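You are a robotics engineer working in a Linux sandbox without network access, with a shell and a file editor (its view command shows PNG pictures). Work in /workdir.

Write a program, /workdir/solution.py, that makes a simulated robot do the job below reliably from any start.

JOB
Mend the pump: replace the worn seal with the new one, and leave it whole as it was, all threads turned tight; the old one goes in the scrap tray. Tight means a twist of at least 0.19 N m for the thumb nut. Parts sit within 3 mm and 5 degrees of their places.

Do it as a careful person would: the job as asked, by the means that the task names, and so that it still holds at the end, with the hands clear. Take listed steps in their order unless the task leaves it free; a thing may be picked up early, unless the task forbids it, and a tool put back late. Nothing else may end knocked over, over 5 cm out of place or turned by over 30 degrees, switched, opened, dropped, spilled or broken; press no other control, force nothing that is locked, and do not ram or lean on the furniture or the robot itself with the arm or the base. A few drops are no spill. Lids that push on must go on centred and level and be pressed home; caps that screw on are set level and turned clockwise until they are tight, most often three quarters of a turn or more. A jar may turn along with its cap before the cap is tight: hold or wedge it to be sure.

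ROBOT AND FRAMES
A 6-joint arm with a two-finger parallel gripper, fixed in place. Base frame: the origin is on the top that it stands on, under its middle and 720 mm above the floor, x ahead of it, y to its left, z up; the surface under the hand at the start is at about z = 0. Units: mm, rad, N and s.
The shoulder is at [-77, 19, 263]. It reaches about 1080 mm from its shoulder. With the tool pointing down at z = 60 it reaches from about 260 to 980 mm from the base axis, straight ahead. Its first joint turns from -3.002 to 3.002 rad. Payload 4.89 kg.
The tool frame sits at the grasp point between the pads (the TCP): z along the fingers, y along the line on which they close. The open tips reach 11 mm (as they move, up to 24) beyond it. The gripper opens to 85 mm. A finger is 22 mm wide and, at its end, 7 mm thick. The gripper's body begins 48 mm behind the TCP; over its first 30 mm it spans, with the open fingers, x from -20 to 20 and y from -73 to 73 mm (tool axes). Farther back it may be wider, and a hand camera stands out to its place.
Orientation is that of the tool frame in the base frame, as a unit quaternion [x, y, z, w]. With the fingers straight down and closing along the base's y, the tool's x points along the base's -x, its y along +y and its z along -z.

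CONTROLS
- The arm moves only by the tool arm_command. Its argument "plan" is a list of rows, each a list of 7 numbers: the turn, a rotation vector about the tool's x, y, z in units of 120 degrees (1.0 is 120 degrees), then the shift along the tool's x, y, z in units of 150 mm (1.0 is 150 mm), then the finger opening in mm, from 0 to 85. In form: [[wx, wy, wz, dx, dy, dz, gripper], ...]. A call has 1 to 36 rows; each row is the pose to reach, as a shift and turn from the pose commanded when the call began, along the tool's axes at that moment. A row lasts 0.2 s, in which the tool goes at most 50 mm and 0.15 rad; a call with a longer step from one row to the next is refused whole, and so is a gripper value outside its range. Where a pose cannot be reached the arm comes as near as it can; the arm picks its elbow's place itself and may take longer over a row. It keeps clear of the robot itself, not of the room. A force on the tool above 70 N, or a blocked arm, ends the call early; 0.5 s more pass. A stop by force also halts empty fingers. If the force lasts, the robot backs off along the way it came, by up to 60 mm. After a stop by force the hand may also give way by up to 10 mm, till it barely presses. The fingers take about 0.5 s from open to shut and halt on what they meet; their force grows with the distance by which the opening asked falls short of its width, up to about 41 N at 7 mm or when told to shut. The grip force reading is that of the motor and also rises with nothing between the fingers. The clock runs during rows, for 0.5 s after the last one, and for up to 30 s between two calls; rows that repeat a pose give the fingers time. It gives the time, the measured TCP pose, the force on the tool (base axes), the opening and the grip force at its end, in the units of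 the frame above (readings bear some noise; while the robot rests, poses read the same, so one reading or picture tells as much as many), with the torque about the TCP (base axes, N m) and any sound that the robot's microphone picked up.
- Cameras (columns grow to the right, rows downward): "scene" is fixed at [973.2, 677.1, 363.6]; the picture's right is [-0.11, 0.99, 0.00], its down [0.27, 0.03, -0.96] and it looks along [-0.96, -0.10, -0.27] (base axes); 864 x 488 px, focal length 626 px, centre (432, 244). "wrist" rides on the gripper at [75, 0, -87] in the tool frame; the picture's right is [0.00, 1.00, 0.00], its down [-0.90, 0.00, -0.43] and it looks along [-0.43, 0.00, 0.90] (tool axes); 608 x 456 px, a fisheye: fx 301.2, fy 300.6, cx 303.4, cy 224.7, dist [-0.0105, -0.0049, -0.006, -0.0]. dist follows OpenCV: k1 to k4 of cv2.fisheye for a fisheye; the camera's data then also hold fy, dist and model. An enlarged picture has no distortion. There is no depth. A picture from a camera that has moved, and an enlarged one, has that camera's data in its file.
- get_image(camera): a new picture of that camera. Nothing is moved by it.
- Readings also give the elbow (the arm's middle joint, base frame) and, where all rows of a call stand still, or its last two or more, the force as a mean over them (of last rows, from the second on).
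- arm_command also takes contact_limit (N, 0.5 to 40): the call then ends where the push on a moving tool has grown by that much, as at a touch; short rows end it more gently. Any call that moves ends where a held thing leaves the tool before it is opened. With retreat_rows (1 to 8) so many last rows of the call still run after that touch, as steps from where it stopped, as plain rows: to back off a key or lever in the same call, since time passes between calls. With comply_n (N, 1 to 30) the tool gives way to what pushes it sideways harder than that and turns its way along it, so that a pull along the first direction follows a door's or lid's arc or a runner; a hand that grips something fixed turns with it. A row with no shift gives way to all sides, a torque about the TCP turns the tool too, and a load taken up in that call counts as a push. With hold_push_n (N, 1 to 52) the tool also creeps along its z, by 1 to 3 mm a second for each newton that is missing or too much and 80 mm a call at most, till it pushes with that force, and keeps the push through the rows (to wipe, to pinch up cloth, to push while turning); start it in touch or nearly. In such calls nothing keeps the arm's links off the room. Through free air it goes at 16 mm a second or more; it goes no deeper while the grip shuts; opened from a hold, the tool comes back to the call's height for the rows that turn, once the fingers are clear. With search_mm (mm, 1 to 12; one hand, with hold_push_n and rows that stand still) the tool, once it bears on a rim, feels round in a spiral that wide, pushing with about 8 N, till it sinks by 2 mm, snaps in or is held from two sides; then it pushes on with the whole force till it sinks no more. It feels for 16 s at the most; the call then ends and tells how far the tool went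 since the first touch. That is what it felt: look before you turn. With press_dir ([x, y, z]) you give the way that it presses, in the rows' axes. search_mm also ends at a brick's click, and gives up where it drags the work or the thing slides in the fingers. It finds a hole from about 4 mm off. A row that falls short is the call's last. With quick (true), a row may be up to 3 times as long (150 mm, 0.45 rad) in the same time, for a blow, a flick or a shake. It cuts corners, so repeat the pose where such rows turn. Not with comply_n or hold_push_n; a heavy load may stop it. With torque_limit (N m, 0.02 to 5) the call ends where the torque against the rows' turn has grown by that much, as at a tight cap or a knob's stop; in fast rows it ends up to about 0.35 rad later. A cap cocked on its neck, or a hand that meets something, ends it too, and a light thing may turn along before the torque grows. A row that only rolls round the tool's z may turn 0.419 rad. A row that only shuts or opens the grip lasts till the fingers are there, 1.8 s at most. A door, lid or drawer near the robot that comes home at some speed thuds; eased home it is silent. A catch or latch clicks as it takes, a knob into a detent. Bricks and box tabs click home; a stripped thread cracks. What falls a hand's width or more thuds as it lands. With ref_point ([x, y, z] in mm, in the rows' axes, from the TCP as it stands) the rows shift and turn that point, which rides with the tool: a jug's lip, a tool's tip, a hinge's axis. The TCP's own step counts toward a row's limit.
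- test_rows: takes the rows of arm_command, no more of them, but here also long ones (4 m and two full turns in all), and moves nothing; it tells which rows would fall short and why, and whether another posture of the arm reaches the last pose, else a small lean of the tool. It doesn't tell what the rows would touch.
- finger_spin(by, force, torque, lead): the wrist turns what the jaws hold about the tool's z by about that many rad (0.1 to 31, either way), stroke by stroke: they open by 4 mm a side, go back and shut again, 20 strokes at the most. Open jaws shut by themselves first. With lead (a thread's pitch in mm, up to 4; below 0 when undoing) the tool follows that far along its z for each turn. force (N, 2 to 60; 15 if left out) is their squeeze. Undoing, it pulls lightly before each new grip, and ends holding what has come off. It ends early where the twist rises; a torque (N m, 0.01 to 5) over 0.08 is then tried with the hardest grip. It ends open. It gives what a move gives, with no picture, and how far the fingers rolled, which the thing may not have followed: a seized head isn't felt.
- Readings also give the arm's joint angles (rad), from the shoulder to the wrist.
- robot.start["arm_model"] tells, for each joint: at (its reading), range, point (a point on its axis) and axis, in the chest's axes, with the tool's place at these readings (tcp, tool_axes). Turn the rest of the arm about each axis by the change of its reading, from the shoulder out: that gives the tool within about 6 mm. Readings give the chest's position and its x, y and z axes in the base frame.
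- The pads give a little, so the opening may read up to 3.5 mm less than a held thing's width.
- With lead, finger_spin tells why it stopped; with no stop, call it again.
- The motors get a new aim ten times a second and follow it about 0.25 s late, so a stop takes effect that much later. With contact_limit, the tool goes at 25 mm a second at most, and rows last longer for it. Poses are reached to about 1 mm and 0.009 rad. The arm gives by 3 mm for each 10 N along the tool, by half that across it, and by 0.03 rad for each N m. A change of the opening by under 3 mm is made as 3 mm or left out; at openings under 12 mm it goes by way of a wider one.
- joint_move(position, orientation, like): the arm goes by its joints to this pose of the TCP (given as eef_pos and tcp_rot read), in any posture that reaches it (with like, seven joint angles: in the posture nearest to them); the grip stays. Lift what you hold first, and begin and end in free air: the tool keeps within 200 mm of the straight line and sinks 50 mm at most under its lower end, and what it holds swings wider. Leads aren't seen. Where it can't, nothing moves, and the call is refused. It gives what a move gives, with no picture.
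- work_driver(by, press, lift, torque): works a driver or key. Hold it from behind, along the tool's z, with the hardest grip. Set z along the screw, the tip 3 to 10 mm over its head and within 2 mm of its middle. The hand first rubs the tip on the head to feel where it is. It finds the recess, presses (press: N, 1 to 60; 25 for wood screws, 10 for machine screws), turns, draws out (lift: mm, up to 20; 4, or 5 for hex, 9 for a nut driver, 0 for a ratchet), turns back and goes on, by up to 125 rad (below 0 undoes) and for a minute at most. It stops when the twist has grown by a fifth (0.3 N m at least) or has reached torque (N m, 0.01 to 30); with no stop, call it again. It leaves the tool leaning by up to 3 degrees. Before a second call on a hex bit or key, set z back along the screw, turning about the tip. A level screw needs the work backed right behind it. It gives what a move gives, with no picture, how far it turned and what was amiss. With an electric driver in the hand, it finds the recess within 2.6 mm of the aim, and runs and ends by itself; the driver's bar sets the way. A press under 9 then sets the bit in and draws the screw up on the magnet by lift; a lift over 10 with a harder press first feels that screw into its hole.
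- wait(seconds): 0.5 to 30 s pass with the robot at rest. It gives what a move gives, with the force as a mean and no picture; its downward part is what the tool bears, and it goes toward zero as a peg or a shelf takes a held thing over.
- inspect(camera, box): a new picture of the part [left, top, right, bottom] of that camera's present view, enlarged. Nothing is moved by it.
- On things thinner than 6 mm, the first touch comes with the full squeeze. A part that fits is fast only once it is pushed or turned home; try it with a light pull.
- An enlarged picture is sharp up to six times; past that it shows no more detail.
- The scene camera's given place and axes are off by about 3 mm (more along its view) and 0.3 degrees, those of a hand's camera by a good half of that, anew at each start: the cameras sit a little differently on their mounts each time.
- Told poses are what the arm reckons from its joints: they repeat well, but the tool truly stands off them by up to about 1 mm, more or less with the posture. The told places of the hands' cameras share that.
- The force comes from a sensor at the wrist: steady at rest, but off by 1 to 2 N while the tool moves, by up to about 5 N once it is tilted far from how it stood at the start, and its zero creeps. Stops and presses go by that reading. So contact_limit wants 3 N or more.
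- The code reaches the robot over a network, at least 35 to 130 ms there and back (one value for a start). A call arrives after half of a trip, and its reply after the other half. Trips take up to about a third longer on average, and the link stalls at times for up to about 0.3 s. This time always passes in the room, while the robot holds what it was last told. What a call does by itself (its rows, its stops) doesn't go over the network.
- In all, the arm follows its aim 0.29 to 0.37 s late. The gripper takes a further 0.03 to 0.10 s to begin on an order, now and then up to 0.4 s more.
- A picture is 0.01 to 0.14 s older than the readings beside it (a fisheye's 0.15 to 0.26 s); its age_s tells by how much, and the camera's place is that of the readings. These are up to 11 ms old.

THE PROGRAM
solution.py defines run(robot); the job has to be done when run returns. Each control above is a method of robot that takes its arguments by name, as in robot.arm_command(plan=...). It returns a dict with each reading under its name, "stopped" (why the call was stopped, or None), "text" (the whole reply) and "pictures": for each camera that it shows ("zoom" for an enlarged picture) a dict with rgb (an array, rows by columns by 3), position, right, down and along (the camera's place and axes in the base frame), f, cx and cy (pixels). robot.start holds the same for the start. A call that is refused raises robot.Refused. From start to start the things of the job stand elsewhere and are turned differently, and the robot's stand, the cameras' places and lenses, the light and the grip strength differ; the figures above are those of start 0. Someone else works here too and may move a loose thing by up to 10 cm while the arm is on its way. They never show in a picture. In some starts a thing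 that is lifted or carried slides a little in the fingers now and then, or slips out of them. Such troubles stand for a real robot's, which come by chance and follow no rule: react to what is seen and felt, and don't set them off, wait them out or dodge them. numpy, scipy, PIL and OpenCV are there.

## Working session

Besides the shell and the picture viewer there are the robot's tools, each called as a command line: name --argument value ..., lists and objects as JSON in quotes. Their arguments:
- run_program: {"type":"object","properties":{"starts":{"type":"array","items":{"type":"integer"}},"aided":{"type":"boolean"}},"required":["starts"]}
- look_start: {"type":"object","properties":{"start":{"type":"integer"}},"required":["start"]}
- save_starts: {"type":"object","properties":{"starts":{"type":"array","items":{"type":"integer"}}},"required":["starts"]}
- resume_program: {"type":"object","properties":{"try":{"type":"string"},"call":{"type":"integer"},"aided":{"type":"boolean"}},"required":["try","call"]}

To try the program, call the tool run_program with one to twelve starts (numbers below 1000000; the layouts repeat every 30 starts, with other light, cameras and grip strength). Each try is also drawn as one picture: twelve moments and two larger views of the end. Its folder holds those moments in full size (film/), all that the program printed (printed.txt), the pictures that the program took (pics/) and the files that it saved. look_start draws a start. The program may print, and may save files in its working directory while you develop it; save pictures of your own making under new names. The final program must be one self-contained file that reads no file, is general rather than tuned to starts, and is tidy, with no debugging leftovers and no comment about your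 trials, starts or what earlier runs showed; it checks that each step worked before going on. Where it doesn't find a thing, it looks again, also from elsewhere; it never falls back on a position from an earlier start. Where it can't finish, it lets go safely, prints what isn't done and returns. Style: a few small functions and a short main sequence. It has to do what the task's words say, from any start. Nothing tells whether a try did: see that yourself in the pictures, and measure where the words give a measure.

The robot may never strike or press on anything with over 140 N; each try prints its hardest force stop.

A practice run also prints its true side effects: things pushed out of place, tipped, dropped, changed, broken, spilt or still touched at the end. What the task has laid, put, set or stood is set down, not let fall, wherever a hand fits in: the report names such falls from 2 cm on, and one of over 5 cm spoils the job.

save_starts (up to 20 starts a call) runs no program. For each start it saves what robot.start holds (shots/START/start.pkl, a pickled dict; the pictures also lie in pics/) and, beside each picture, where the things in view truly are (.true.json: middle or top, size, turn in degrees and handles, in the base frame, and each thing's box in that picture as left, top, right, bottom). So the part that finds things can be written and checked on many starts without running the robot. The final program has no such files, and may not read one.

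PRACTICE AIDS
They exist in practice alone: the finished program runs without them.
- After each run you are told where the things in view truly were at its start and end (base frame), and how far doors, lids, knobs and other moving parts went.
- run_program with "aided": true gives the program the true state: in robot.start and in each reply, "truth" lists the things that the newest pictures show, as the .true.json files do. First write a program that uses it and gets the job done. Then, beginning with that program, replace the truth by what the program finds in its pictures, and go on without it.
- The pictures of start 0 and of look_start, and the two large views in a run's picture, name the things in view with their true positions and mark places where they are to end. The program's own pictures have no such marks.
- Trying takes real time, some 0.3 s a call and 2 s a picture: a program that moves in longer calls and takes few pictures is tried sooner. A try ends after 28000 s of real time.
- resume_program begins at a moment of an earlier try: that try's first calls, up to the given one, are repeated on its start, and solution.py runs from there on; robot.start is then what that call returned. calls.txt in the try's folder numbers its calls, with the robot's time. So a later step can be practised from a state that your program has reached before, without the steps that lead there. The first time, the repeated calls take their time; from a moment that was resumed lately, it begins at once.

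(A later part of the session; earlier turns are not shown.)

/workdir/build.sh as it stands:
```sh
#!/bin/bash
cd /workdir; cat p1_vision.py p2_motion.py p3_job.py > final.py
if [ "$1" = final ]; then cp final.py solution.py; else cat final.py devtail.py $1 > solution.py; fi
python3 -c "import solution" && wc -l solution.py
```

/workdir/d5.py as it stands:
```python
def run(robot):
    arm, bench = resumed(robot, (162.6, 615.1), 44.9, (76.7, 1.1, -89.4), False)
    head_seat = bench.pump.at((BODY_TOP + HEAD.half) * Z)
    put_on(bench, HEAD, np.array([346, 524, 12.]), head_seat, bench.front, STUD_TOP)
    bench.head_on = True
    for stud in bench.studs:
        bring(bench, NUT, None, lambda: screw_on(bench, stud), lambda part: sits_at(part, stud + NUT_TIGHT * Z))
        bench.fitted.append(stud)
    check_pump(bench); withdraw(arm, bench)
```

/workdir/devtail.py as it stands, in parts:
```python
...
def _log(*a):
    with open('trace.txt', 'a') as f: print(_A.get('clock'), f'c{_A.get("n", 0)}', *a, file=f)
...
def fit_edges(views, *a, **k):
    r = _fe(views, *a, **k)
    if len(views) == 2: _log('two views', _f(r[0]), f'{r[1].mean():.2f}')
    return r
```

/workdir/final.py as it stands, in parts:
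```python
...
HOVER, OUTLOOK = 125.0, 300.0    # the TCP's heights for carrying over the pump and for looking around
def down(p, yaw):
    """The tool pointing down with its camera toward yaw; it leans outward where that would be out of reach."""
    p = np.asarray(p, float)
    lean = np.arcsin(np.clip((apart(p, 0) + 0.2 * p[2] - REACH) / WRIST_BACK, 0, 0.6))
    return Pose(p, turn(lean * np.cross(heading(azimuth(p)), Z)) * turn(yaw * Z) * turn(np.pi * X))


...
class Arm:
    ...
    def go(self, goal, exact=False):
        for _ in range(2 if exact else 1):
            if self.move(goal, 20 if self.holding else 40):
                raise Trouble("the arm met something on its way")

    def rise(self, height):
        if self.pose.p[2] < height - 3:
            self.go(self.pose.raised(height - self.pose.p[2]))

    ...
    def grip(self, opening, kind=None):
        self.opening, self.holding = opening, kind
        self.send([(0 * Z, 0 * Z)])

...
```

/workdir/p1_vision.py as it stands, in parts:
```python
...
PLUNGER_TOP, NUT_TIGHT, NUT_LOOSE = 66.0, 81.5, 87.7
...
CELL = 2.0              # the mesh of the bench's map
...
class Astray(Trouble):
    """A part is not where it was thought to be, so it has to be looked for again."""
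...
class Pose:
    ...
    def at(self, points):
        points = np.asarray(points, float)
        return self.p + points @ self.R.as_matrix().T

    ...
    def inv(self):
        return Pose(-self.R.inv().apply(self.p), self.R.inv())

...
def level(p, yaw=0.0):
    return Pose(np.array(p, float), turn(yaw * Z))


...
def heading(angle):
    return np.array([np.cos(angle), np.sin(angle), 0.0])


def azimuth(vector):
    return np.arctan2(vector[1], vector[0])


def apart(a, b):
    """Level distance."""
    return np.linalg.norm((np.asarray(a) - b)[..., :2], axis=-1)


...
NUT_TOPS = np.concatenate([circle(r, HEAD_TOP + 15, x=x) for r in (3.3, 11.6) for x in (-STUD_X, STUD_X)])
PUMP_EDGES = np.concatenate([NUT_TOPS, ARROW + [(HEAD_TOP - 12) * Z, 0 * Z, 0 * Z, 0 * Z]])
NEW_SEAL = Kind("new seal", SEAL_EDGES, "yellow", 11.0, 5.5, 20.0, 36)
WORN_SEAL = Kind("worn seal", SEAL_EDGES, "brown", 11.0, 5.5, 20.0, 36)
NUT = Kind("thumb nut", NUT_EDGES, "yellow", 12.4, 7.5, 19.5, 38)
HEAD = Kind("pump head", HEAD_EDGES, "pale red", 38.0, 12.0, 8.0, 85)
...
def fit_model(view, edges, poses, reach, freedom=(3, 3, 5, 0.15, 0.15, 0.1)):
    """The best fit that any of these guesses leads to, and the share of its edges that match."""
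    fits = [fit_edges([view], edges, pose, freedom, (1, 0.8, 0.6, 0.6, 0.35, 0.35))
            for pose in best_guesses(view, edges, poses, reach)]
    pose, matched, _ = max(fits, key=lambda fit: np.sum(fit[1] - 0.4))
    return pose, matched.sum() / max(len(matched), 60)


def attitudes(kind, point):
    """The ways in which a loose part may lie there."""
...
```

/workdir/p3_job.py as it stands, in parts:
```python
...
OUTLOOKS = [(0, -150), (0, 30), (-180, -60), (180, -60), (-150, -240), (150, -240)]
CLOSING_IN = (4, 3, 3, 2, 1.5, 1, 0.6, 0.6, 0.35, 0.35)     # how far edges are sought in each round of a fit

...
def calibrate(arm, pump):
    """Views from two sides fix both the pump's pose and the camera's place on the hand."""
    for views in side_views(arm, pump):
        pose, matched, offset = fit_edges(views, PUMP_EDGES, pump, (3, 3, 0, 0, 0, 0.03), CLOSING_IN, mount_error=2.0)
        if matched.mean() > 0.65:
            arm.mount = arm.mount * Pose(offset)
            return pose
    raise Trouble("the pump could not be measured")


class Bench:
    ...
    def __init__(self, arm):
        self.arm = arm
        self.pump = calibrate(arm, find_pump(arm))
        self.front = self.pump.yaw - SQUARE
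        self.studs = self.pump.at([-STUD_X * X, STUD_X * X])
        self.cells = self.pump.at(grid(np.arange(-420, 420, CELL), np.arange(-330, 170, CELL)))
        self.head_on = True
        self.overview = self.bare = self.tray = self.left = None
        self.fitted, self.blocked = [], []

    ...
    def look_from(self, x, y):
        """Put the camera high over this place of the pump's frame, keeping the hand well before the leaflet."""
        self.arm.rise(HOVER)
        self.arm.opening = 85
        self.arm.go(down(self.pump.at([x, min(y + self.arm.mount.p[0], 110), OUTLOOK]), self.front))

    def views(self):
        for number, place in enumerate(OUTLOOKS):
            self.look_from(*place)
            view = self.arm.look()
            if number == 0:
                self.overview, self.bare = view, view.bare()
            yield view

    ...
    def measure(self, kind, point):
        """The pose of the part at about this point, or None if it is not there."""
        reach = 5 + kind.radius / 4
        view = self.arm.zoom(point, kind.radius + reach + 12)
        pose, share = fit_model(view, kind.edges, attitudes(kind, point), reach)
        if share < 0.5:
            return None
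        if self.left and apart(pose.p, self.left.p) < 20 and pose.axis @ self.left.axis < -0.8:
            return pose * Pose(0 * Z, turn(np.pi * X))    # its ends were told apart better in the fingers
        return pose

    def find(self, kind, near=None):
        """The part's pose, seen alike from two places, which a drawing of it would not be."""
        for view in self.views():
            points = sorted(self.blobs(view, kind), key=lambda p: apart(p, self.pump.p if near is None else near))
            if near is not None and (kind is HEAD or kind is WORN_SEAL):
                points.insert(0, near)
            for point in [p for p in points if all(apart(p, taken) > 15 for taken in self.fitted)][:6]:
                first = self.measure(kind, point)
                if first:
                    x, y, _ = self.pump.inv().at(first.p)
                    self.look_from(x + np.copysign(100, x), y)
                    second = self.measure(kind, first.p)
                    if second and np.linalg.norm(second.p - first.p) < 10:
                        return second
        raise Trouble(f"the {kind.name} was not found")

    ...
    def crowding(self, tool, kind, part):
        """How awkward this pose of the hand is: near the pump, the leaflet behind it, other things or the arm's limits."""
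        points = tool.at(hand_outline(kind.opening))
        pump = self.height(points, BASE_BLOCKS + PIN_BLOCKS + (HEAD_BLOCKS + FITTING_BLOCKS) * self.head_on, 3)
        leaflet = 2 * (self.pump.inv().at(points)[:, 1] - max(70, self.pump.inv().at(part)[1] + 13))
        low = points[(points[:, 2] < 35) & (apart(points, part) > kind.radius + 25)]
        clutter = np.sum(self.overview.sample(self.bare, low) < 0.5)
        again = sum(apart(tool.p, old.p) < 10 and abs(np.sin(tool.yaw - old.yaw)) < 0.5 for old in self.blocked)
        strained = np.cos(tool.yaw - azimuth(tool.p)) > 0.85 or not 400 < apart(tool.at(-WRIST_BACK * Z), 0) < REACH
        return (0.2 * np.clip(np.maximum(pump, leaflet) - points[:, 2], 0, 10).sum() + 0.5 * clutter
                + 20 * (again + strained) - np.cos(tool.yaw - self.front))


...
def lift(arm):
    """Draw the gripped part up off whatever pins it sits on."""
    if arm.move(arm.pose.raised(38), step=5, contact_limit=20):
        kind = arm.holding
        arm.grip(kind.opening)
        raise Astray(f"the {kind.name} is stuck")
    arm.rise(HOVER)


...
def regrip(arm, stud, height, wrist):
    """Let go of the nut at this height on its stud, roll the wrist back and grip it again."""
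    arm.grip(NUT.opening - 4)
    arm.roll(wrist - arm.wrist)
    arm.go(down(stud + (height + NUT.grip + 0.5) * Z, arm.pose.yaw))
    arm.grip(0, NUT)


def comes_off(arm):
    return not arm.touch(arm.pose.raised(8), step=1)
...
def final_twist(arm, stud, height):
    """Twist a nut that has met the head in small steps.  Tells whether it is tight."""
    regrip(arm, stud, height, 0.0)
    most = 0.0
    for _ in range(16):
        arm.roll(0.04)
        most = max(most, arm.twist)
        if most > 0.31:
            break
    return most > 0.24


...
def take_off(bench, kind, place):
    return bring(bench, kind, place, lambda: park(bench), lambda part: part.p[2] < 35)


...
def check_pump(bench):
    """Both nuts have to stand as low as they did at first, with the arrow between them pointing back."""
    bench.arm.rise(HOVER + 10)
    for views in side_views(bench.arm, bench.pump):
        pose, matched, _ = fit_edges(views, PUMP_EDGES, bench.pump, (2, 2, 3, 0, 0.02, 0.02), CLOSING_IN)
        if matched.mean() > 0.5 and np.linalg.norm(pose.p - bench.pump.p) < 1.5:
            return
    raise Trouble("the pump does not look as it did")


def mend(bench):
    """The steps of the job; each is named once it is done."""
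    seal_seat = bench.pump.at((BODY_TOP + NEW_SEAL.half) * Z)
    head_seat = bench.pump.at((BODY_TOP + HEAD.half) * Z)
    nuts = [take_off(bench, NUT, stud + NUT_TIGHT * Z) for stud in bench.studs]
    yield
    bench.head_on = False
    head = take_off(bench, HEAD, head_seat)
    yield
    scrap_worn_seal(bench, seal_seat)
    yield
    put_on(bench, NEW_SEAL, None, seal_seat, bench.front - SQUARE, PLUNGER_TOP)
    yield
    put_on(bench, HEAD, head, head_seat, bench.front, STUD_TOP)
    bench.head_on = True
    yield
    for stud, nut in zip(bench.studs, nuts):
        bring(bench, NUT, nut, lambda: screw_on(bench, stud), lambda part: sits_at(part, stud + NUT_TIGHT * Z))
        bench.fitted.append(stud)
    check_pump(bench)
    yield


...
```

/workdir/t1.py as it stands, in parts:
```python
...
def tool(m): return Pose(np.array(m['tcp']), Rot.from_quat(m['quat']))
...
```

```bash
cd /workdir && python3 - <<'E'
s=open('p3_job.py').read()
def rep(a,b,n=1):
    global s
    assert s.count(a)==n,(a,s.count(a))
    s=s.replace(a,b)
rep('''        pose, matched, offset = fit_edges(views, PUMP_EDGES, pump, (3, 3, 0, 0, 0, 0.03), CLOSING_IN, mount_error=2.0)
        if matched.mean() > 0.65:
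            arm.mount = arm.mount * Pose(offset)
            return pose
''','''        seen = [fit_model(view, PUMP_EDGES, [pump], 9, (3, 3, 3, 0, 0, 0.03))[0].p for view in views]
        rough = level(np.mean(seen, 0) * [1, 1, 0], pump.yaw)
        shift = Pose(views[0].camera.R.inv().apply(rough.p - seen[0]))
        for view in views:
            view.camera *= shift
        pose, matched, offset = fit_edges(views, PUMP_EDGES, rough, (3, 3, 0, 0, 0, 0.03), CLOSING_IN, mount_error=2.0)
        if matched.mean() > 0.62:
            arm.mount *= shift * Pose(offset)
            return pose
''')
rep('CLOSING_IN = (4, 3, 3, 2, 1.5, 1, 0.6, 0.6, 0.35, 0.35) ','CLOSING_IN = (2, 1.5, 1, 0.6, 0.6, 0.35, 0.35) ')
rep('''        self.arm.rise(HOVER)
        self.arm.opening = 85
        self.arm.go(down(self.pump.at([x, min(y + self.arm.mount.p[0], 110), OUTLOOK]), self.front))
''','''        place = self.pump.at([x, min(y + self.arm.mount.p[0], 110), 0])
        self.arm.rise(HOVER)
        self.arm.opening = 85
        self.arm.go(down(np.clip(apart(place, 0), 400, 920) * heading(azimuth(place)) + OUTLOOK * Z, self.front))
''')
rep('''        if share < 0.5:
            return None
        if self.left''','''        if share < 0.5:
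            return None
        alike = {NUT: NEW_SEAL, NEW_SEAL: NUT}.get(kind)
        if share < 0.75 and alike and fit_model(view, alike.edges, attitudes(alike, point), reach)[1] > share:
            return None
        if self.left''')
rep('''            if near is not None and (kind is HEAD or kind is WORN_SEAL):
                points.insert(0, near)
            for point in [p for p in points if all(apart(p, taken) > 15 for taken in self.fitted)][:6]:
''','''            if near is not None:    # glare can hide a part's colour
                points.insert(0, near)
            for point in [p for p in points if all(apart(p, other) > 15 for other in self.dealt_with)][:7]:
''')
rep('self.fitted, self.blocked = [], []','self.dealt_with, self.blocked = [], []     # places of nuts to pass over; grasps that failed')
rep('bench.fitted.append(stud)','bench.dealt_with.append(stud)')
rep('''    nuts = [take_off(bench, NUT, stud + NUT_TIGHT * Z) for stud in bench.studs]
''','''    for stud in bench.studs:
        bench.dealt_with.append(take_off(bench, NUT, stud + NUT_TIGHT * Z))
    nuts, bench.dealt_with = bench.dealt_with, []
''')
rep('''                + 20 * (again + strained) - np.cos(tool.yaw - self.front))''','''                + 20 * (again + strained) + 40 * abs(tool.R.apply(Y)[2]) - np.cos(tool.yaw - self.front))''')
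rep('''        raise Astray(f"the {kind.name} is stuck")
    arm.rise(HOVER)
''','''        raise Astray(f"the {kind.name} is stuck")
''')
rep('np.arange(-330, 170, CELL)','np.arange(-420, 170, CELL)')
rep('''    """Let go of the nut at this height on its stud, roll the wrist back and grip it again."""''','''    """Let go of the nut at this height on its stud, roll the wrist back and grip it again.

    Gives the twist that the sensor read while the hand was free."""''')
rep('''    arm.grip(0, NUT)


def comes_off''','''    zero = arm.twist
    arm.grip(0, NUT)
    return zero


def comes_off''')
rep('''    regrip(arm, stud, height, 0.0)
    most = 0.0''','''    zero, most = regrip(arm, stud, height, 0.0), 0.0''')
rep('''        most = max(most, arm.twist)
        if most > 0.31:''','''        most = max(most, arm.twist - zero)
        if most > 0.3:''')
rep('''    """Both nuts have to stand as low as they did at first, with the arrow between them pointing back."""''','''    """Both nuts have to stand as low as they did at first."""''')
rep('fit_edges(views, PUMP_EDGES, bench.pump, (2, 2, 3','fit_edges(views, NUT_TOPS, bench.pump, (2, 2, 3')
open('p3_job.py','w').write(s)
d=open('devtail.py').read()
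d+='''_rg = regrip
def regrip(arm, stud, h, w):
    z = _rg(arm, stud, h, w)
    if w == 0: _log('zero', z)
    return z
'''
open('devtail.py','w').write(d)
E
./build.sh; grep -h -B3 "final_twist" runs/022*/trace.txt | grep -e final_twist -e torque | sed 's/eef_pos.*ft_torque/ft_torque/; s/| gripper.*stopped//' | cut -c1-110 | head -50
```

```text
1002 solution.py
481.5 c235    ! ft_torque: [-0.01, 0.01, 0.0]  in row 6: the force on the tool changed by as much as was asked
561.8 c271    ! ft_torque: [0.03, -0.07, -0.33]  in row 3: the torque grew by the amount asked; the commanded 
569.0 c277 final_twist  [142.9 595.3   0. ] 81.70 -> True twist 0.47
613.0 c300    ! ft_torque: [0.11, -0.03, 0.01]  in row 7: the force on the tool changed by as much as was aske
695.4 c336    ! ft_torque: [0.15, -0.02, -0.26]  in row 3: the torque grew by the amount asked; the commanded 
702.6 c342 final_twist  [182.5 634.8  -0. ] 81.70 -> True twist 0.37
464.2 c225    ! ft_torque: [-0.07, -0.23, 0.04]  in row 8: the force on the tool changed by as much as was ask
546.9 c261    ! ft_torque: [-0.09, -0.09, -0.22]  in row 2: the torque grew by the amount asked; the commanded
554.2 c267 final_twist  [213.6 666.1  -0. ] 81.71 -> True twist 0.38
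726.8 c352    ! ft_torque: [-0.03, 0.08, 0.03]  in row 6: the force on the tool changed by as much as was aske
829.6 c389    ! ft_torque: [-0.02, 0.03, -0.24]  in row 3: the torque grew by the amount asked; the commanded 
836.8 c395 final_twist  [253.  705.9   0. ] 81.69 -> True twist 0.36
469.2 c225    ! ft_torque: [-0.04, -0.08, 0.0]  in row 7: the force on the tool changed by as much as was aske
546.5 c256    ! ft_torque: [-0.09, 0.12, -0.13]  in row 33: the torque grew by the amount asked; the commanded
561.5 c270 final_twist  [213.3 666.3   0. ] 81.71 -> True twist 0.35
609.1 c293    ! ft_torque: [-0.05, -0.02, -0.02]  in row 9: the force on the tool changed by as much as was as
694.8 c329    ! ft_torque: [-0.01, 0.02, -0.2]  in row 2: the torque grew by the amount asked; the commanded p
713.6 c347 final_twist  [253.  705.8  -0. ] 81.71 -> True twist 0.39
485.6 c227    ! ft_torque: [-0.02, -0.1, 0.02]  in row 7: the force on the tool changed by as much as was aske
563.6 c258    ! ft_torque: [0.11, -0.14, -0.15]  in row 33: the torque grew by the amount asked; the commanded
572.2 c265 final_twist  [ 665.9 -213.9    0. ] 81.70 -> True twist 0.36
617.7 c288    ! ft_torque: [0.05, -0.09, 0.01]  in row 7: the force on the tool changed by as much as was aske
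694.7 c319    ! ft_torque: [0.23, -0.1, -0.12]  in row 33: the torque grew by the amount asked; the commanded 
705.4 c328 final_twist  [ 705.6 -253.4   -0. ] 81.70 -> True twist 0.35
462.2 c231    ! ft_torque: [0.05, 0.1, 0.0]  in row 6: the force on the tool changed by as much as was asked; 
537.0 c262    ! ft_torque: [-0.03, 0.29, -0.09]  in row 33: the torque grew by the amount asked; the commanded
550.3 c276 final_twist  [213.8 666.   -0. ] 81.71 -> True twist 0.38
594.0 c299    ! ft_torque: [-0.07, 0.08, 0.0]  in row 8: the force on the tool changed by as much as was asked
664.6 c330    ! ft_torque: [-0.04, -0.17, 0.09]  in row 33: the torque grew by the amount asked; the commanded
680.1 c346 final_twist  [253.1 705.8   0. ] 81.70 -> True twist 0.44
527.6 c246    ! ft_torque: [-0.04, -0.04, -0.01]  in row 6: the force on the tool changed by as much as was as
605.1 c277    ! ft_torque: [0.15, -0.15, -0.14]  in row 33: the torque grew by the amount asked; the commanded
626.4 c296 final_twist  [ 666.4 -212.9   -0. ] 81.71 -> True twist 0.37
746.0 c353    ! ft_torque: [0.02, 0.06, -0.02]  in row 7: the force on the tool changed by as much as was aske
824.0 c384    ! ft_torque: [-0.03, 0.05, -0.18]  in row 33: the torque grew by the amount asked; the commanded
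836.7 c395 final_twist  [ 706.  -252.5    0. ] 81.70 -> True twist 0.36
470.8 c226    ! ft_torque: [0.08, 0.09, 0.0]  in row 6: the force on the tool changed by as much as was asked;
549.2 c257    ! ft_torque: [0.0, 0.39, -0.1]  in row 33: the torque grew by the amount asked; the commanded po
564.0 c271 final_twist  [213.7 666.4  -0. ] 81.71 -> True twist 0.32
609.5 c294    ! ft_torque: [0.15, 0.16, 0.02]  in row 7: the force on the tool changed by as much as was asked
691.5 c330    ! ft_torque: [0.27, 0.27, -0.08]  in row 3: the torque grew by the amount asked; the commanded p
706.0 c344 final_twist  [253.1 706.2   0. ] 81.69 -> True twist 0.34
481.2 c236    ! ft_torque: [0.11, 0.09, 0.04]  in row 7: the force on the tool changed by as much as was asked
557.5 c267    ! ft_torque: [0.01, 0.1, -0.05]  in row 33: the torque grew by the amount asked; the commanded p
571.5 c280 final_twist  [ 270.1 -572.    -0. ] 81.70 -> True twist 0.33
616.6 c303    ! ft_torque: [0.2, 0.05, 0.02]  in row 8: the force on the tool changed by as much as was asked;
690.5 c334    ! ft_torque: [0.16, -0.16, -0.07]  in row 33: the torque grew by the amount asked; the commanded
704.1 c347 final_twist  [ 270.1 -628.     0. ] 81.69 -> True twist 0.33
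482.8 c224    ! ft_torque: [0.02, -0.07, 0.0]  in row 7: the force on the tool changed by as much as was asked
557.4 c255    ! ft_torque: [0.17, -0.28, -0.19]  in row 33: the torque grew by the amount asked; the commanded
```

run_program --starts '[111,113,118,93,95,97,99,100,101,102,104,105]'

```text
start 111: the program ran to its end; ended at 766 s after 452 calls; force stops 0; side effects: none; picture: runs/023_start111/film.png
truly, at the start (base frame, mm): new seal middle [248.0, 532.0, 11.0], turned 36.0 degrees; pump head middle [304.0, 757.0, 62.0], turned 45.0 degrees; thumb nut middle [284.0, 737.0, 82.0], turned 45.0 degrees; thumb nut middle [324.0, 776.0, 82.0], turned 45.0 degrees; scrap top [474.0, 898.0, 4.0], turned 42.0 degrees; vacuum gauge middle [19.0, 415.0, 27.0], turned 45.0 degrees; blue cartridge middle [-4.0, 351.0, 46.0], turned 45.0 degrees; green cartridge middle [-37.0, 383.0, 46.0], turned 45.0 degrees; bleed screw middle [-37.0, 472.0, 23.0], turned 45.0 degrees; yellow cartridge middle [-69.0, 416.0, 46.0], turned 45.0 degrees; seal rest middle [277.0, 566.0, 7.0], turned 76.0 degrees; red cartridge middle [-102.0, 448.0, 46.0], turned 45.0 degrees; green stopcock middle [-41.0, 310.0, 23.0], turned 45.0 degrees; fittings holder middle [-53.0, 400.0, 8.0], turned 45.0 degrees; red stopcock middle [-74.0, 342.0, 23.0], turned 45.0 degrees; blue stopcock middle [-106.0, 375.0, 23.0], turned 45.0 degrees
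truly, at the end (base frame, mm): pump head middle [304.0, 757.0, 62.0], turned 44.0 degrees; thumb nut middle [284.0, 737.0, 82.0], turned -31.0 degrees; thumb nut middle [324.0, 776.0, 82.0], turned 58.0 degrees; worn seal middle [472.0, 900.0, 10.0], turned -75.0 degrees; scrap top [474.0, 898.0, 4.0], turned 42.0 degrees; leaflet middle [163.0, 937.0, 133.0], turned 36.0 degrees; seal rest middle [275.0, 567.0, 7.0], turned 75.0 degrees; scrap tray middle [474.0, 898.0, 11.0], turned 42.0 degrees
Trying again: the new seal sits askew in the fingers.
The pump is mended.

start 113: the program ran to its end; ended at 708 s after 418 calls; force stops 0; side effects: none; picture: runs/023_start113/film.png
truly, at the start (base frame, mm): new seal middle [497.0, 662.0, 6.0], turned 102.0 degrees; pump head middle [339.0, 721.0, 62.0], turned 45.0 degrees; thumb nut middle [320.0, 701.0, 82.0], turned 45.0 degrees; thumb nut middle [359.0, 741.0, 82.0], turned 45.0 degrees; scrap top [509.0, 863.0, 4.0], turned 42.0 degrees; seal rest middle [226.0, 552.0, 7.0], turned 49.0 degrees; vacuum gauge middle [54.0, 380.0, 27.0], turned 45.0 degrees; blue cartridge middle [31.0, 315.0, 46.0], turned 45.0 degrees; green cartridge middle [-1.0, 348.0, 46.0], turned 45.0 degrees; bleed screw middle [-2.0, 436.0, 23.0], turned 45.0 degrees; yellow cartridge middle [-34.0, 380.0, 46.0], turned 45.0 degrees
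truly, at the end (base frame, mm): pump head middle [340.0, 722.0, 62.0], turned 45.0 degrees; thumb nut middle [320.0, 701.0, 82.0], turned -19.0 degrees; thumb nut middle [359.0, 741.0, 82.0], turned -23.0 degrees; worn seal middle [509.0, 866.0, 10.0], turned 47.0 degrees; scrap top [509.0, 863.0, 4.0], turned 42.0 degrees; leaflet middle [199.0, 939.0, 133.0], turned 48.0 degrees; seal rest middle [226.0, 552.0, 7.0], turned 49.0 degrees; scrap tray middle [509.0, 863.0, 11.0], turned 42.0 degrees
The pump is mended.

start 118: the program ran to its end; ended at 725 s after 422 calls; force stops 0; side effects: none; picture: runs/023_start118/film.png
truly, at the start (base frame, mm): new seal middle [486.0, 637.0, 6.0], turned 80.0 degrees; pump head middle [339.0, 721.0, 62.0], turned 45.0 degrees; thumb nut middle [320.0, 701.0, 82.0], turned 45.0 degrees; thumb nut middle [359.0, 741.0, 82.0], turned 45.0 degrees; scrap top [509.0, 863.0, 4.0], turned 42.0 degrees; red cartridge middle [-66.0, 413.0, 46.0], turned 45.0 degrees; bleed screw middle [-2.0, 436.0, 23.0], turned 45.0 degrees; yellow cartridge middle [-34.0, 380.0, 46.0], turned 45.0 degrees; green cartridge middle [-1.0, 348.0, 46.0], turned 45.0 degrees; yellow stopcock middle [-103.0, 372.0, 23.0], turned 45.0 degrees; vacuum gauge middle [54.0, 380.0, 27.0], turned 45.0 degrees; blue stopcock middle [-71.0, 340.0, 23.0], turned 45.0 degrees; fittings holder middle [-18.0, 364.0, 8.0], turned 45.0 degrees; blue cartridge middle [31.0, 315.0, 46.0], turned 45.0 degrees; red stopcock middle [-38.0, 307.0, 23.0], turned 45.0 degrees; leaflet middle [166.0, 818.0, 133.0], turned 34.0 degrees
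truly, at the end (base frame, mm): pump head middle [340.0, 721.0, 62.0], turned 45.0 degrees; thumb nut middle [320.0, 701.0, 82.0], turned 8.0 degrees; thumb nut middle [359.0, 741.0, 82.0], turned -26.0 degrees; worn seal middle [508.0, 865.0, 10.0], turned 44.0 degrees; scrap top [509.0, 863.0, 4.0], turned 42.0 degrees; leaflet middle [166.0, 818.0, 133.0], turned 34.0 degrees; seal rest middle [226.0, 552.0, 7.0], turned 49.0 degrees; scrap tray middle [509.0, 863.0, 11.0], turned 42.0 degrees
The pump is mended.

start 93: the program ran to its end; ended at 778 s after 459 calls; force stops 0; side effects: none; picture: runs/023_start93/film.png
truly, at the start (base frame, mm): new seal middle [128.0, 553.0, 6.0], turned -134.0 degrees; pump head middle [233.0, 615.0, 62.0], turned 45.0 degrees; thumb nut middle [214.0, 595.0, 82.0], turned 45.0 degrees; thumb nut middle [253.0, 635.0, 82.0], turned 45.0 degrees; scrap top [403.0, 757.0, 4.0], turned 42.0 degrees; seal rest middle [120.0, 445.0, 7.0], turned 49.0 degrees; leaflet middle [98.0, 781.0, 133.0], turned 51.0 degrees; vacuum gauge middle [-52.0, 274.0, 27.0], turned 45.0 degrees; bleed screw middle [-108.0, 330.0, 23.0], turned 45.0 degrees
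truly, at the end (base frame, mm): pump head middle [234.0, 615.0, 62.0], turned 45.0 degrees; thumb nut middle [214.0, 595.0, 82.0], turned -159.0 degrees; thumb nut middle [253.0, 635.0, 82.0], turned 60.0 degrees; worn seal middle [404.0, 757.0, 10.0], turned 105.0 degrees; scrap top [403.0, 757.0, 4.0], turned 42.0 degrees; leaflet middle [98.0, 781.0, 133.0], turned 51.0 degrees; seal rest middle [120.0, 445.0, 7.0], turned 49.0 degrees; scrap tray middle [403.0, 757.0, 11.0], turned 42.0 degrees
Trying again: the thumb nut is not in the fingers.
The pump is mended.

start 95: the program ran to its end; ended at 762 s after 475 calls; force stops 0; side effects: pp nut1 on the floor; pp scrap was pushed out of place; picture: runs/023_start95/film.png
truly, at the start (base frame, mm): new seal middle [310.0, 557.0, 6.0], turned 114.0 degrees; pump head middle [269.0, 651.0, 62.0], turned 45.0 degrees; thumb nut middle [249.0, 631.0, 82.0], turned 45.0 degrees; thumb nut middle [289.0, 670.0, 82.0], turned 45.0 degrees; scrap top [438.0, 792.0, 4.0], turned 42.0 degrees; seal rest middle [156.0, 481.0, 7.0], turned 49.0 degrees; leaflet middle [76.0, 828.0, 133.0], turned 49.0 degrees; bleed screw middle [-73.0, 366.0, 23.0], turned 45.0 degrees; vacuum gauge middle [-16.0, 309.0, 27.0], turned 45.0 degrees; yellow cartridge middle [-105.0, 310.0, 46.0], turned 45.0 degrees; red cartridge middle [-137.0, 342.0, 46.0], turned 45.0 degrees; green cartridge middle [-72.0, 277.0, 46.0], turned 45.0 degrees; blue cartridge middle [-40.0, 245.0, 46.0], turned 45.0 degrees; fittings holder middle [-88.0, 293.0, 8.0], turned 45.0 degrees
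truly, at the end (base frame, mm): pump head middle [269.0, 651.0, 62.0], turned 44.0 degrees; thumb nut middle [249.0, 631.0, 82.0], turned 69.0 degrees; worn seal middle [465.0, 592.0, 10.0], turned 171.0 degrees; scrap top [487.0, 618.0, 4.0], turned -118.0 degrees; scrap tray middle [487.0, 618.0, 11.0], turned -118.0 degrees
Trying again: the thumb nut is not in the fingers.
Trying again: the thumb nut is not in the fingers.
Trying again: the thumb nut sits askew in the fingers.
Trying again: the fingers met something beside the thumb nut.
Trying again: the thumb nut sits askew in the fingers.
Stopped: the thumb nut was not found.  Not done: nuts on and tight.

start 97: the program ran to its end; ended at 707 s after 460 calls; force stops 0; side effects: none; picture: runs/023_start97/film.png
truly, at the start (base frame, mm): new seal middle [158.0, 568.0, 6.0], turned -97.0 degrees; pump head middle [198.0, 651.0, 62.0], turned 45.0 degrees; thumb nut middle [178.0, 631.0, 82.0], turned 45.0 degrees; thumb nut middle [218.0, 670.0, 82.0], turned 45.0 degrees; scrap top [368.0, 792.0, 4.0], turned 42.0 degrees; seal rest middle [85.0, 481.0, 7.0], turned 49.0 degrees; vacuum gauge middle [-87.0, 309.0, 27.0], turned 45.0 degrees
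truly, at the end (base frame, mm): new seal middle [158.0, 568.0, 6.0], turned -97.0 degrees; pump head middle [290.0, 468.0, 12.0], turned 45.0 degrees; thumb nut middle [290.0, 558.0, 8.0], turned 34.0 degrees; thumb nut middle [327.0, 616.0, 8.0], turned 36.0 degrees; worn seal middle [369.0, 793.0, 10.0], turned 105.0 degrees; scrap top [368.0, 792.0, 4.0], turned 42.0 degrees; seal rest middle [85.0, 481.0, 7.0], turned 49.0 degrees; leaflet middle [-48.0, 708.0, 133.0], turned 55.0 degrees; scrap tray middle [368.0, 792.0, 11.0], turned 42.0 degrees; vacuum gauge middle [-87.0, 309.0, 27.0], turned 45.0 degrees
Trying again: the fingers met something beside the new seal.
Trying again: the fingers met something beside the new seal.
Trying again: the fingers met something beside the new seal.
Trying again: the fingers met something beside the new seal.
Trying again: the fingers met something beside the new seal.
Trying again: the fingers met something beside the new seal.
Trying again: the fingers met something beside the new seal.
Trying again: the fingers met something beside the new seal.
Trying again: the fingers met something beside the new seal.
Trying again: the fingers met something beside the new seal.
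Trying again: the fingers met something beside the new seal.
Trying again: the fingers met something beside the new seal.
Trying again: the fingers met something beside the new seal.
Trying again: the fingers met something beside the new seal.
Trying again: the fingers met something beside the new seal.
Trying again: the fingers met something beside the new seal.
Trying again: the fingers met something beside the new seal.
Trying again: the fingers met something beside the new seal.
Trying again: the fingers met something beside the new seal.
Trying again: the fingers met something beside the new seal.
Stopped: the new seal could not be brought to its place.  Not done: new seal on, head on, nuts on and tight.

start 99: the program ran to its end; ended at 724 s after 445 calls; force stops 0; side effects: none; picture: runs/023_start99/film.png
truly, at the start (base frame, mm): new seal middle [147.0, 395.0, 6.0], turned 166.0 degrees; pump head middle [198.0, 651.0, 62.0], turned 45.0 degrees; thumb nut middle [178.0, 631.0, 82.0], turned 45.0 degrees; thumb nut middle [218.0, 670.0, 82.0], turned 45.0 degrees; scrap top [368.0, 792.0, 4.0], turned 42.0 degrees; seal rest middle [85.0, 481.0, 7.0], turned 49.0 degrees; leaflet middle [69.0, 815.0, 133.0], turned 33.0 degrees; bleed screw middle [-144.0, 366.0, 23.0], turned 45.0 degrees; vacuum gauge middle [-87.0, 309.0, 27.0], turned 45.0 degrees; red cartridge middle [-208.0, 342.0, 46.0], turned 45.0 degrees; yellow cartridge middle [-175.0, 310.0, 46.0], turned 45.0 degrees; green cartridge middle [-143.0, 277.0, 46.0], turned 45.0 degrees; blue cartridge middle [-110.0, 245.0, 46.0], turned 45.0 degrees; fittings holder middle [-159.0, 293.0, 8.0], turned 45.0 degrees
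truly, at the end (base frame, mm): pump head middle [198.0, 650.0, 62.0], turned 45.0 degrees; thumb nut middle [178.0, 631.0, 82.0], turned 25.0 degrees; thumb nut middle [218.0, 670.0, 82.0], turned 81.0 degrees; worn seal middle [368.0, 791.0, 10.0], turned 105.0 degrees; scrap top [368.0, 792.0, 4.0], turned 42.0 degrees; leaflet middle [69.0, 815.0, 133.0], turned 33.0 degrees; seal rest middle [85.0, 481.0, 7.0], turned 49.0 degrees; scrap tray middle [368.0, 792.0, 11.0], turned 42.0 degrees
Trying again: the pump head is stuck.
The pump is mended.

start 100: the program ran to its end; ended at 847 s after 524 calls; force stops 0; side effects: none; picture: runs/023_start100/film.png
truly, at the start (base frame, mm): new seal middle [160.0, 595.0, 6.0], turned -12.0 degrees; pump head middle [269.0, 651.0, 62.0], turned 45.0 degrees; thumb nut middle [249.0, 631.0, 82.0], turned 45.0 degrees; thumb nut middle [289.0, 670.0, 82.0], turned 45.0 degrees; scrap top [438.0, 792.0, 4.0], turned 42.0 degrees; seal rest middle [156.0, 481.0, 7.0], turned 49.0 degrees
truly, at the end (base frame, mm): pump head middle [269.0, 651.0, 62.0], turned 45.0 degrees; thumb nut middle [249.0, 631.0, 82.0], turned 6.0 degrees; thumb nut middle [289.0, 670.0, 82.0], turned 38.0 degrees; worn seal middle [438.0, 792.0, 10.0], turned -15.0 degrees; scrap top [438.0, 792.0, 4.0], turned 42.0 degrees; leaflet middle [80.0, 752.0, 133.0], turned 46.0 degrees; seal rest middle [156.0, 481.0, 7.0], turned 49.0 degrees; scrap tray middle [438.0, 792.0, 11.0], turned 42.0 degrees
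Trying again: the new seal is not in the fingers.
Trying again: the new seal sits askew in the fingers.
Trying again: the fingers met something beside the new seal.
Trying again: the new seal sits askew in the fingers.
Trying again: the new seal sits askew in the fingers.
The pump is mended.

start 101: the program ran to its end; ended at 793 s after 478 calls; force stops 0; side effects: none; picture: runs/023_start101/film.png
truly, at the start (base frame, mm): new seal middle [456.0, 574.0, 6.0], turned 129.0 degrees; pump head middle [269.0, 651.0, 62.0], turned 45.0 degrees; thumb nut middle [249.0, 631.0, 82.0], turned 45.0 degrees; thumb nut middle [289.0, 670.0, 82.0], turned 45.0 degrees; scrap top [438.0, 792.0, 4.0], turned 42.0 degrees
truly, at the end (base frame, mm): pump head middle [269.0, 651.0, 62.0], turned 45.0 degrees; thumb nut middle [249.0, 631.0, 82.0], turned 28.0 degrees; thumb nut middle [289.0, 670.0, 82.0], turned 83.0 degrees; worn seal middle [440.0, 792.0, 10.0], turned 78.0 degrees; scrap top [438.0, 792.0, 4.0], turned 42.0 degrees; leaflet middle [98.0, 751.0, 133.0], turned 35.0 degrees; seal rest middle [156.0, 481.0, 7.0], turned 49.0 degrees; scrap tray middle [438.0, 792.0, 11.0], turned 42.0 degrees
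Trying again: the thumb nut is not in the fingers.
Trying again: the pump head is not in the fingers.
The pump is mended.

start 102: the program ran to its end; ended at 703 s after 442 calls; force stops 0; side effects: none; picture: runs/023_start102/film.png
truly, at the start (base frame, mm): new seal middle [290.0, 700.0, 6.0], turned 135.0 degrees; pump head middle [233.0, 615.0, 62.0], turned 45.0 degrees; thumb nut middle [214.0, 595.0, 82.0], turned 45.0 degrees; thumb nut middle [253.0, 635.0, 82.0], turned 45.0 degrees; scrap top [403.0, 757.0, 4.0], turned 42.0 degrees; leaflet middle [101.0, 764.0, 133.0], turned 52.0 degrees; seal rest middle [120.0, 445.0, 7.0], turned 49.0 degrees; scrap tray middle [403.0, 757.0, 11.0], turned 42.0 degrees
truly, at the end (base frame, mm): pump head middle [233.0, 615.0, 62.0], turned 45.0 degrees; thumb nut middle [214.0, 595.0, 82.0], turned -35.0 degrees; thumb nut middle [253.0, 635.0, 82.0], turned 64.0 degrees; worn seal middle [404.0, 756.0, 10.0], turned 105.0 degrees; scrap top [403.0, 757.0, 4.0], turned 42.0 degrees; leaflet middle [101.0, 764.0, 133.0], turned 52.0 degrees; seal rest middle [120.0, 445.0, 7.0], turned 49.0 degrees; scrap tray middle [403.0, 757.0, 11.0], turned 42.0 degrees
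Trying again: the new seal is not in the fingers.
The pump is mended.

start 104: the program ran to its end; ended at 740 s after 425 calls; force stops 0; side effects: none; picture: runs/023_start104/film.png
truly, at the start (base frame, mm): new seal middle [280.0, 528.0, 6.0], turned 14.0 degrees; pump head middle [233.0, 686.0, 62.0], turned 45.0 degrees; thumb nut middle [214.0, 666.0, 82.0], turned 45.0 degrees; thumb nut middle [253.0, 706.0, 82.0], turned 45.0 degrees; scrap top [403.0, 827.0, 4.0], turned 42.0 degrees; seal rest middle [120.0, 516.0, 7.0], turned 49.0 degrees; vacuum gauge middle [-52.0, 344.0, 27.0], turned 45.0 degrees; blue cartridge middle [-75.0, 280.0, 46.0], turned 45.0 degrees; green cartridge middle [-107.0, 313.0, 46.0], turned 45.0 degrees; bleed screw middle [-108.0, 401.0, 23.0], turned 45.0 degrees; yellow cartridge middle [-140.0, 345.0, 46.0], turned 45.0 degrees; red cartridge middle [-173.0, 378.0, 46.0], turned 45.0 degrees; fittings holder middle [-124.0, 329.0, 8.0], turned 45.0 degrees; green stopcock middle [-112.0, 239.0, 23.0], turned 45.0 degrees
truly, at the end (base frame, mm): pump head middle [234.0, 686.0, 62.0], turned 45.0 degrees; thumb nut middle [214.0, 666.0, 82.0], turned 32.0 degrees; thumb nut middle [253.0, 706.0, 82.0], turned 50.0 degrees; worn seal middle [403.0, 829.0, 10.0], turned -15.0 degrees; scrap top [403.0, 827.0, 4.0], turned 42.0 degrees; leaflet middle [75.0, 783.0, 133.0], turned 44.0 degrees; seal rest middle [120.0, 516.0, 7.0], turned 49.0 degrees; scrap tray middle [403.0, 827.0, 11.0], turned 42.0 degrees
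The pump is mended.

start 105: the program ran to its end; ended at 742 s after 451 calls; force stops 0; side effects: none; picture: runs/023_start105/film.png
truly, at the start (base frame, mm): new seal middle [238.0, 464.0, 6.0], turned 90.0 degrees; pump head middle [233.0, 686.0, 62.0], turned 45.0 degrees; thumb nut middle [214.0, 666.0, 82.0], turned 45.0 degrees; thumb nut middle [253.0, 706.0, 82.0], turned 45.0 degrees; scrap top [403.0, 827.0, 4.0], turned 42.0 degrees; seal rest middle [120.0, 516.0, 7.0], turned 49.0 degrees; vacuum gauge middle [-52.0, 344.0, 27.0], turned 45.0 degrees
truly, at the end (base frame, mm): pump head middle [233.0, 686.0, 62.0], turned 45.0 degrees; thumb nut middle [214.0, 666.0, 82.0], turned -29.0 degrees; thumb nut middle [253.0, 706.0, 82.0], turned -27.0 degrees; worn seal middle [404.0, 827.0, 10.0], turned 105.0 degrees; scrap top [403.0, 827.0, 4.0], turned 42.0 degrees; leaflet middle [73.0, 899.0, 133.0], turned 45.0 degrees; seal rest middle [120.0, 516.0, 7.0], turned 49.0 degrees; scrap tray middle [403.0, 827.0, 11.0], turned 42.0 degrees
Trying again: the thumb nut is not in the fingers.
The pump is mended.
```

```bash
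cd /workdir; cat > tr.sh <<'E'
#!/bin/bash
# tr.sh run_start from_time [to_time]
awk -v a=${2:-0} -v b=${3:-99999} '$1>=a && $1<=b' runs/$1/trace.txt | grep -v -e blobs -e "${NOFIT:-fit_model}" | sed 's/| ft_torque[^|]*//; s/| grip_force[^|]*//; s/; the commanded pose.*//; s/the force on the tool changed by as much as was asked/touch/; s/gripper_width/w/' | cut -c1-190
E
chmod +x tr.sh; echo == 95; ./tr.sh 023_start95 575; echo == 97; ./tr.sh 023_start97 330 420; echo == 99; ./tr.sh 023_start99 240 310; echo == 100;  ./tr.sh 023_start100 330 520
```

```text
== 95
579.1 c271 set_down RAISED the thumb nut is not in the fingers
609.1 c285 find  thumb nut [356.6 541.6   7.5] -> <[476.5 525.8   7.2] y0.2 t0.8> 
609.1 c285 choose_grasp  thumb nut <[476.5 525.8   7.5] y0.2 t0.8> -> <[476.5 525.8  27. ] y-75.0 t180.0> 
619.1 c290 grip_on  thumb nut <[476.5 525.8   7.5] y0.2 t0.8> -> None 
622.6 c292 look_in_hand -> None lean 0.7 w 24.9
629.6 c295 look_in_hand -> None lean 0.7 w 24.9
634.4 c298    ! eef_pos: [248.7, 630.2, 106.8] | ft_force: [-0.1, 1.2, 0.5] | w: 24.9 | stopped in row 6: touch
634.4 c298 seat  [248.2 630.6  87.7] -0.79 84.00 -> None err [ 0.3 -0.3  0.2]
707.2 c329    ! eef_pos: [248.3, 630.6, 102.0] | ft_force: [-0.1, 0.7, -0.1] | w: 24.9 | stopped in row 33: the torque grew by the amount asked
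712.5 c333 zero -0.02
716.0 c337 final_twist  [248.2 630.6   0. ] 81.71 -> True twist 0.33
726.4 c343 find  thumb nut [248.  630.   81.5] -> <[248.4 630.1  81.5] y-0.1 t1.0> 
726.4 c343 bring  thumb nut [375.9 562.7   9. ]   -> [248.4 630.1  81.5] 
760.5 c359 find RAISED the thumb nut was not found
760.5 c359 bring RAISED the thumb nut was not found
== 97
336.4 c160 find  worn seal [368.4 792.    5.5] -> <[368.9 792.6   8.4] y0.2 t0.1> 
339.8 c161 spot_tray   -> [368.5 793.1   4. ] 
339.8 c161 bring  worn seal [198.1 650.4  55.5]   -> [368.9 792.6   8.4] 
346.7 c165 find  new seal None -> <[159.1 566.8   4.6] y-0.2 t0.9> 
346.7 c165 choose_grasp  new seal <[159.1 566.8   5.5] y-0.2 t0.9> -> <[159.1 566.8  25.5] y14.8 t180.0> 
356.0 c169    ! eef_pos: [159.4, 567.2, 32.4] | ft_force: [-1.2, -0.6, 0.6] | w: 36.4 | stopped in row 12: touch
356.0 c169 grip_on RAISED the fingers met something beside the new seal
365.8 c174 find  new seal [159.4 567.2   5.5] -> <[159.3 566.6   4.8] y-0.4 t0.4> 
365.8 c174 choose_grasp  new seal <[159.3 566.6   5.5] y-0.4 t0.4> -> <[159.3 566.6  25.5] y-105.2 t180.0> 
375.2 c178    ! eef_pos: [159.1, 567.0, 32.4] | ft_force: [-1.1, -0.5, 0.0] | w: 36.4 | stopped in row 12: touch
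375.2 c178 grip_on RAISED the fingers met something beside the new seal
384.9 c183 find  new seal [159.1 567.    5.5] -> <[159.  566.1   5.3] y-0.5 t0.8> 
384.9 c183 choose_grasp  new seal <[159.  566.1   5.5] y-0.5 t0.8> -> <[159.  566.1  25.5] y-45.2 t180.0> 
393.6 c187    ! eef_pos: [159.0, 566.7, 35.8] | ft_force: [-1.8, -0.5, 1.6] | w: 36.4 | stopped in row 11: touch
393.6 c187 grip_on RAISED the fingers met something beside the new seal
402.7 c192 find  new seal [159.  566.7   5.5] -> <[159.  566.5   4.6] y0.0 t0.8> 
402.7 c192 choose_grasp  new seal <[159.  566.5   5.5] y0.0 t0.8> -> <[159.  566.5  25.5] y14.8 t180.0> 
412.1 c196    ! eef_pos: [159.0, 567.4, 32.1] | ft_force: [-1.5, -0.3, 1.4] | w: 36.4 | stopped in row 12: touch
412.1 c196 grip_on RAISED the fingers met something beside the new seal
== 99
242.7 c119 find  pump head [197.5 650.8  62. ] -> <[197.7 651.8  63.1] y44.9 t0.7> 
242.7 c119 choose_grasp  pump head <[197.7 651.8  63.1] y44.9 t0.7> -> <[197.7 651.8  71.1] y-45.1 t180.0> 
252.9 c124 grip_on  pump head <[197.7 651.8  63.1] y44.9 t0.7> -> None 
256.4 c126 look_in_hand -> None lean -0.5 w 75.9
265.9 c130    ! eef_pos: [270.4, 470.3, 21.8] | ft_force: [-0.1, -0.4, -2.1] | w: 75.9 | stopped in row 15: touch
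268.4 c132 set_down  [270.8 469.6   0. ] -> None 
275.4 c136 find  pump head [270.1 470.1  12. ] -> <[270.7 469.4  14.2] y45.1 t0.6> 
275.4 c136 bring  pump head [197.5 650.8  62. ]   -> [270.7 469.4  14.2] 
283.1 c140 find  worn seal [197.5 650.8  55.5] -> <[196.9 651.4  55.2] y0.6 t0.8> 
285.9 c141 spot_tray   -> [367.5 794.7   4. ] 
285.9 c141 choose_grasp  worn seal <[196.9 651.4  55.5] y0.6 t0.8> -> <[196.9 651.4  75.5] y-105.1 t180.0> 
295.2 c146 grip_on  worn seal <[196.9 651.4  55.5] y0.6 t0.8> -> None 
298.7 c148 look_in_hand -> None lean -0.1 w 21.9
304.1 c150 spot_tray   -> [367.4 791.2   4. ] 
== 100
336.9 c165 find  new seal None -> <[160.7 595.6   4.1] y0.2 t0.8> 
336.9 c165 choose_grasp  new seal <[160.7 595.6   5.5] y0.2 t0.8> -> <[160.7 595.6  25.5] y-15.1 t180.0> 
347.1 c170 grip_on  new seal <[160.7 595.6   5.5] y0.2 t0.8> -> None 
350.6 c172 look_in_hand -> None lean 0.4 w 22.0
352.6 c173    ! eef_pos: [160.7, 594.7, 124.2] | ft_force: [0.5, 0.0, -0.6] | w: 0.0 | stopped in row 5: the held thing left the tool
352.6 c173 seat RAISED the new seal is not in the fingers
362.4 c178 find  new seal [160.7 594.7   5.5] -> <[176.4 593.8   3.2] y-1.2 t179.8> 
362.4 c178 choose_grasp  new seal <[176.4 593.8   5.5] y-1.2 t179.8> -> <[167.9 585.3  25.7] y-135.1 t135.0> 
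374.8 c183 grip_on  new seal <[176.4 593.8   5.5] y-1.2 t179.8> -> None 
378.3 c185 look_in_hand -> None lean -136.3 w 22.0
378.3 c185 seat RAISED the new seal sits askew in the fingers
389.3 c189    ! eef_pos: [277.2, 524.6, 125.3] | ft_force: [0.1, -0.9, 0.9] | w: 0.0 | stopped in row 5: the held thing left the tool
389.3 c189 set_down RAISED the new seal is not in the fingers
399.8 c194 find  new seal [277.2 524.6   5.5] -> <[362.9 513.1   9.2] y-8.9 t90.3> 
399.8 c194 choose_grasp  new seal <[362.9 513.1  11. ] y-8.9 t90.3> -> <[361.  501.3  25.7] y-98.9 t135.0> 
408.5 c198    ! eef_pos: [361.6, 501.5, 42.3] | ft_force: [0.5, 1.5, 1.4] | w: 36.7 | stopped in row 7: touch
408.5 c198 grip_on RAISED the fingers met something beside the new seal
420.2 c204 find  new seal [361.6 501.5   5.5] -> <[361.8 513.6   9.2] y-8.8 t90.2> 
420.2 c204 choose_grasp  new seal <[361.8 513.6  11. ] y-8.8 t90.2> -> <[361.8 513.6  31. ] y-98.8 t180.0> 
430.2 c209 grip_on  new seal <[361.8 513.6  11. ] y-8.8 t90.2> -> None 
433.7 c211 look_in_hand -> None lean -89.8 w 21.6
433.7 c211 seat RAISED the new seal sits askew in the fingers
445.2 c216    ! eef_pos: [298.3, 530.2, 30.7] | ft_force: [0.5, 0.0, 0.5] | w: 21.6 | stopped in row 13: touch
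447.7 c218 set_down  [298.6 530.3  -0. ] -> None 
454.5 c222 find  new seal [298.7 529.7   5.5] -> <[302.3 533.5  10.9] y45.0 t90.3> 
454.5 c222 choose_grasp  new seal <[302.3 533.5  11. ] y45.0 t90.3> -> <[310.7 525.1  25.7] y-45.2 t135.0> 
464.1 c227 grip_on  new seal <[302.3 533.5  11. ] y45.0 t90.3> -> None 
467.6 c229 look_in_hand -> None lean -44.7 w 21.6
467.6 c229 seat RAISED the new seal sits askew in the fingers
482.0 c234    ! eef_pos: [421.6, 540.3, 24.7] | ft_force: [0.0, 0.1, 0.2] | w: 21.6 | stopped in row 12: touch
484.5 c236 set_down  [417.3 524.5  -0. ] -> None 
494.9 c241 find  new seal [421.2 539.9   5.5] -> <[419.5 524.1   4.4] y0.2 t0.3> 
494.9 c241 choose_grasp  new seal <[419.5 524.1   5.5] y0.2 t0.3> -> <[419.5 524.1  25.5] y-15.1 t180.0> 
504.7 c246 grip_on  new seal <[419.5 524.1   5.5] y0.2 t0.3> -> None 
508.2 c248 look_in_hand -> None lean 0.1 w 21.6
515.5 c251 look_in_hand -> None lean 0.2 w 21.6
```

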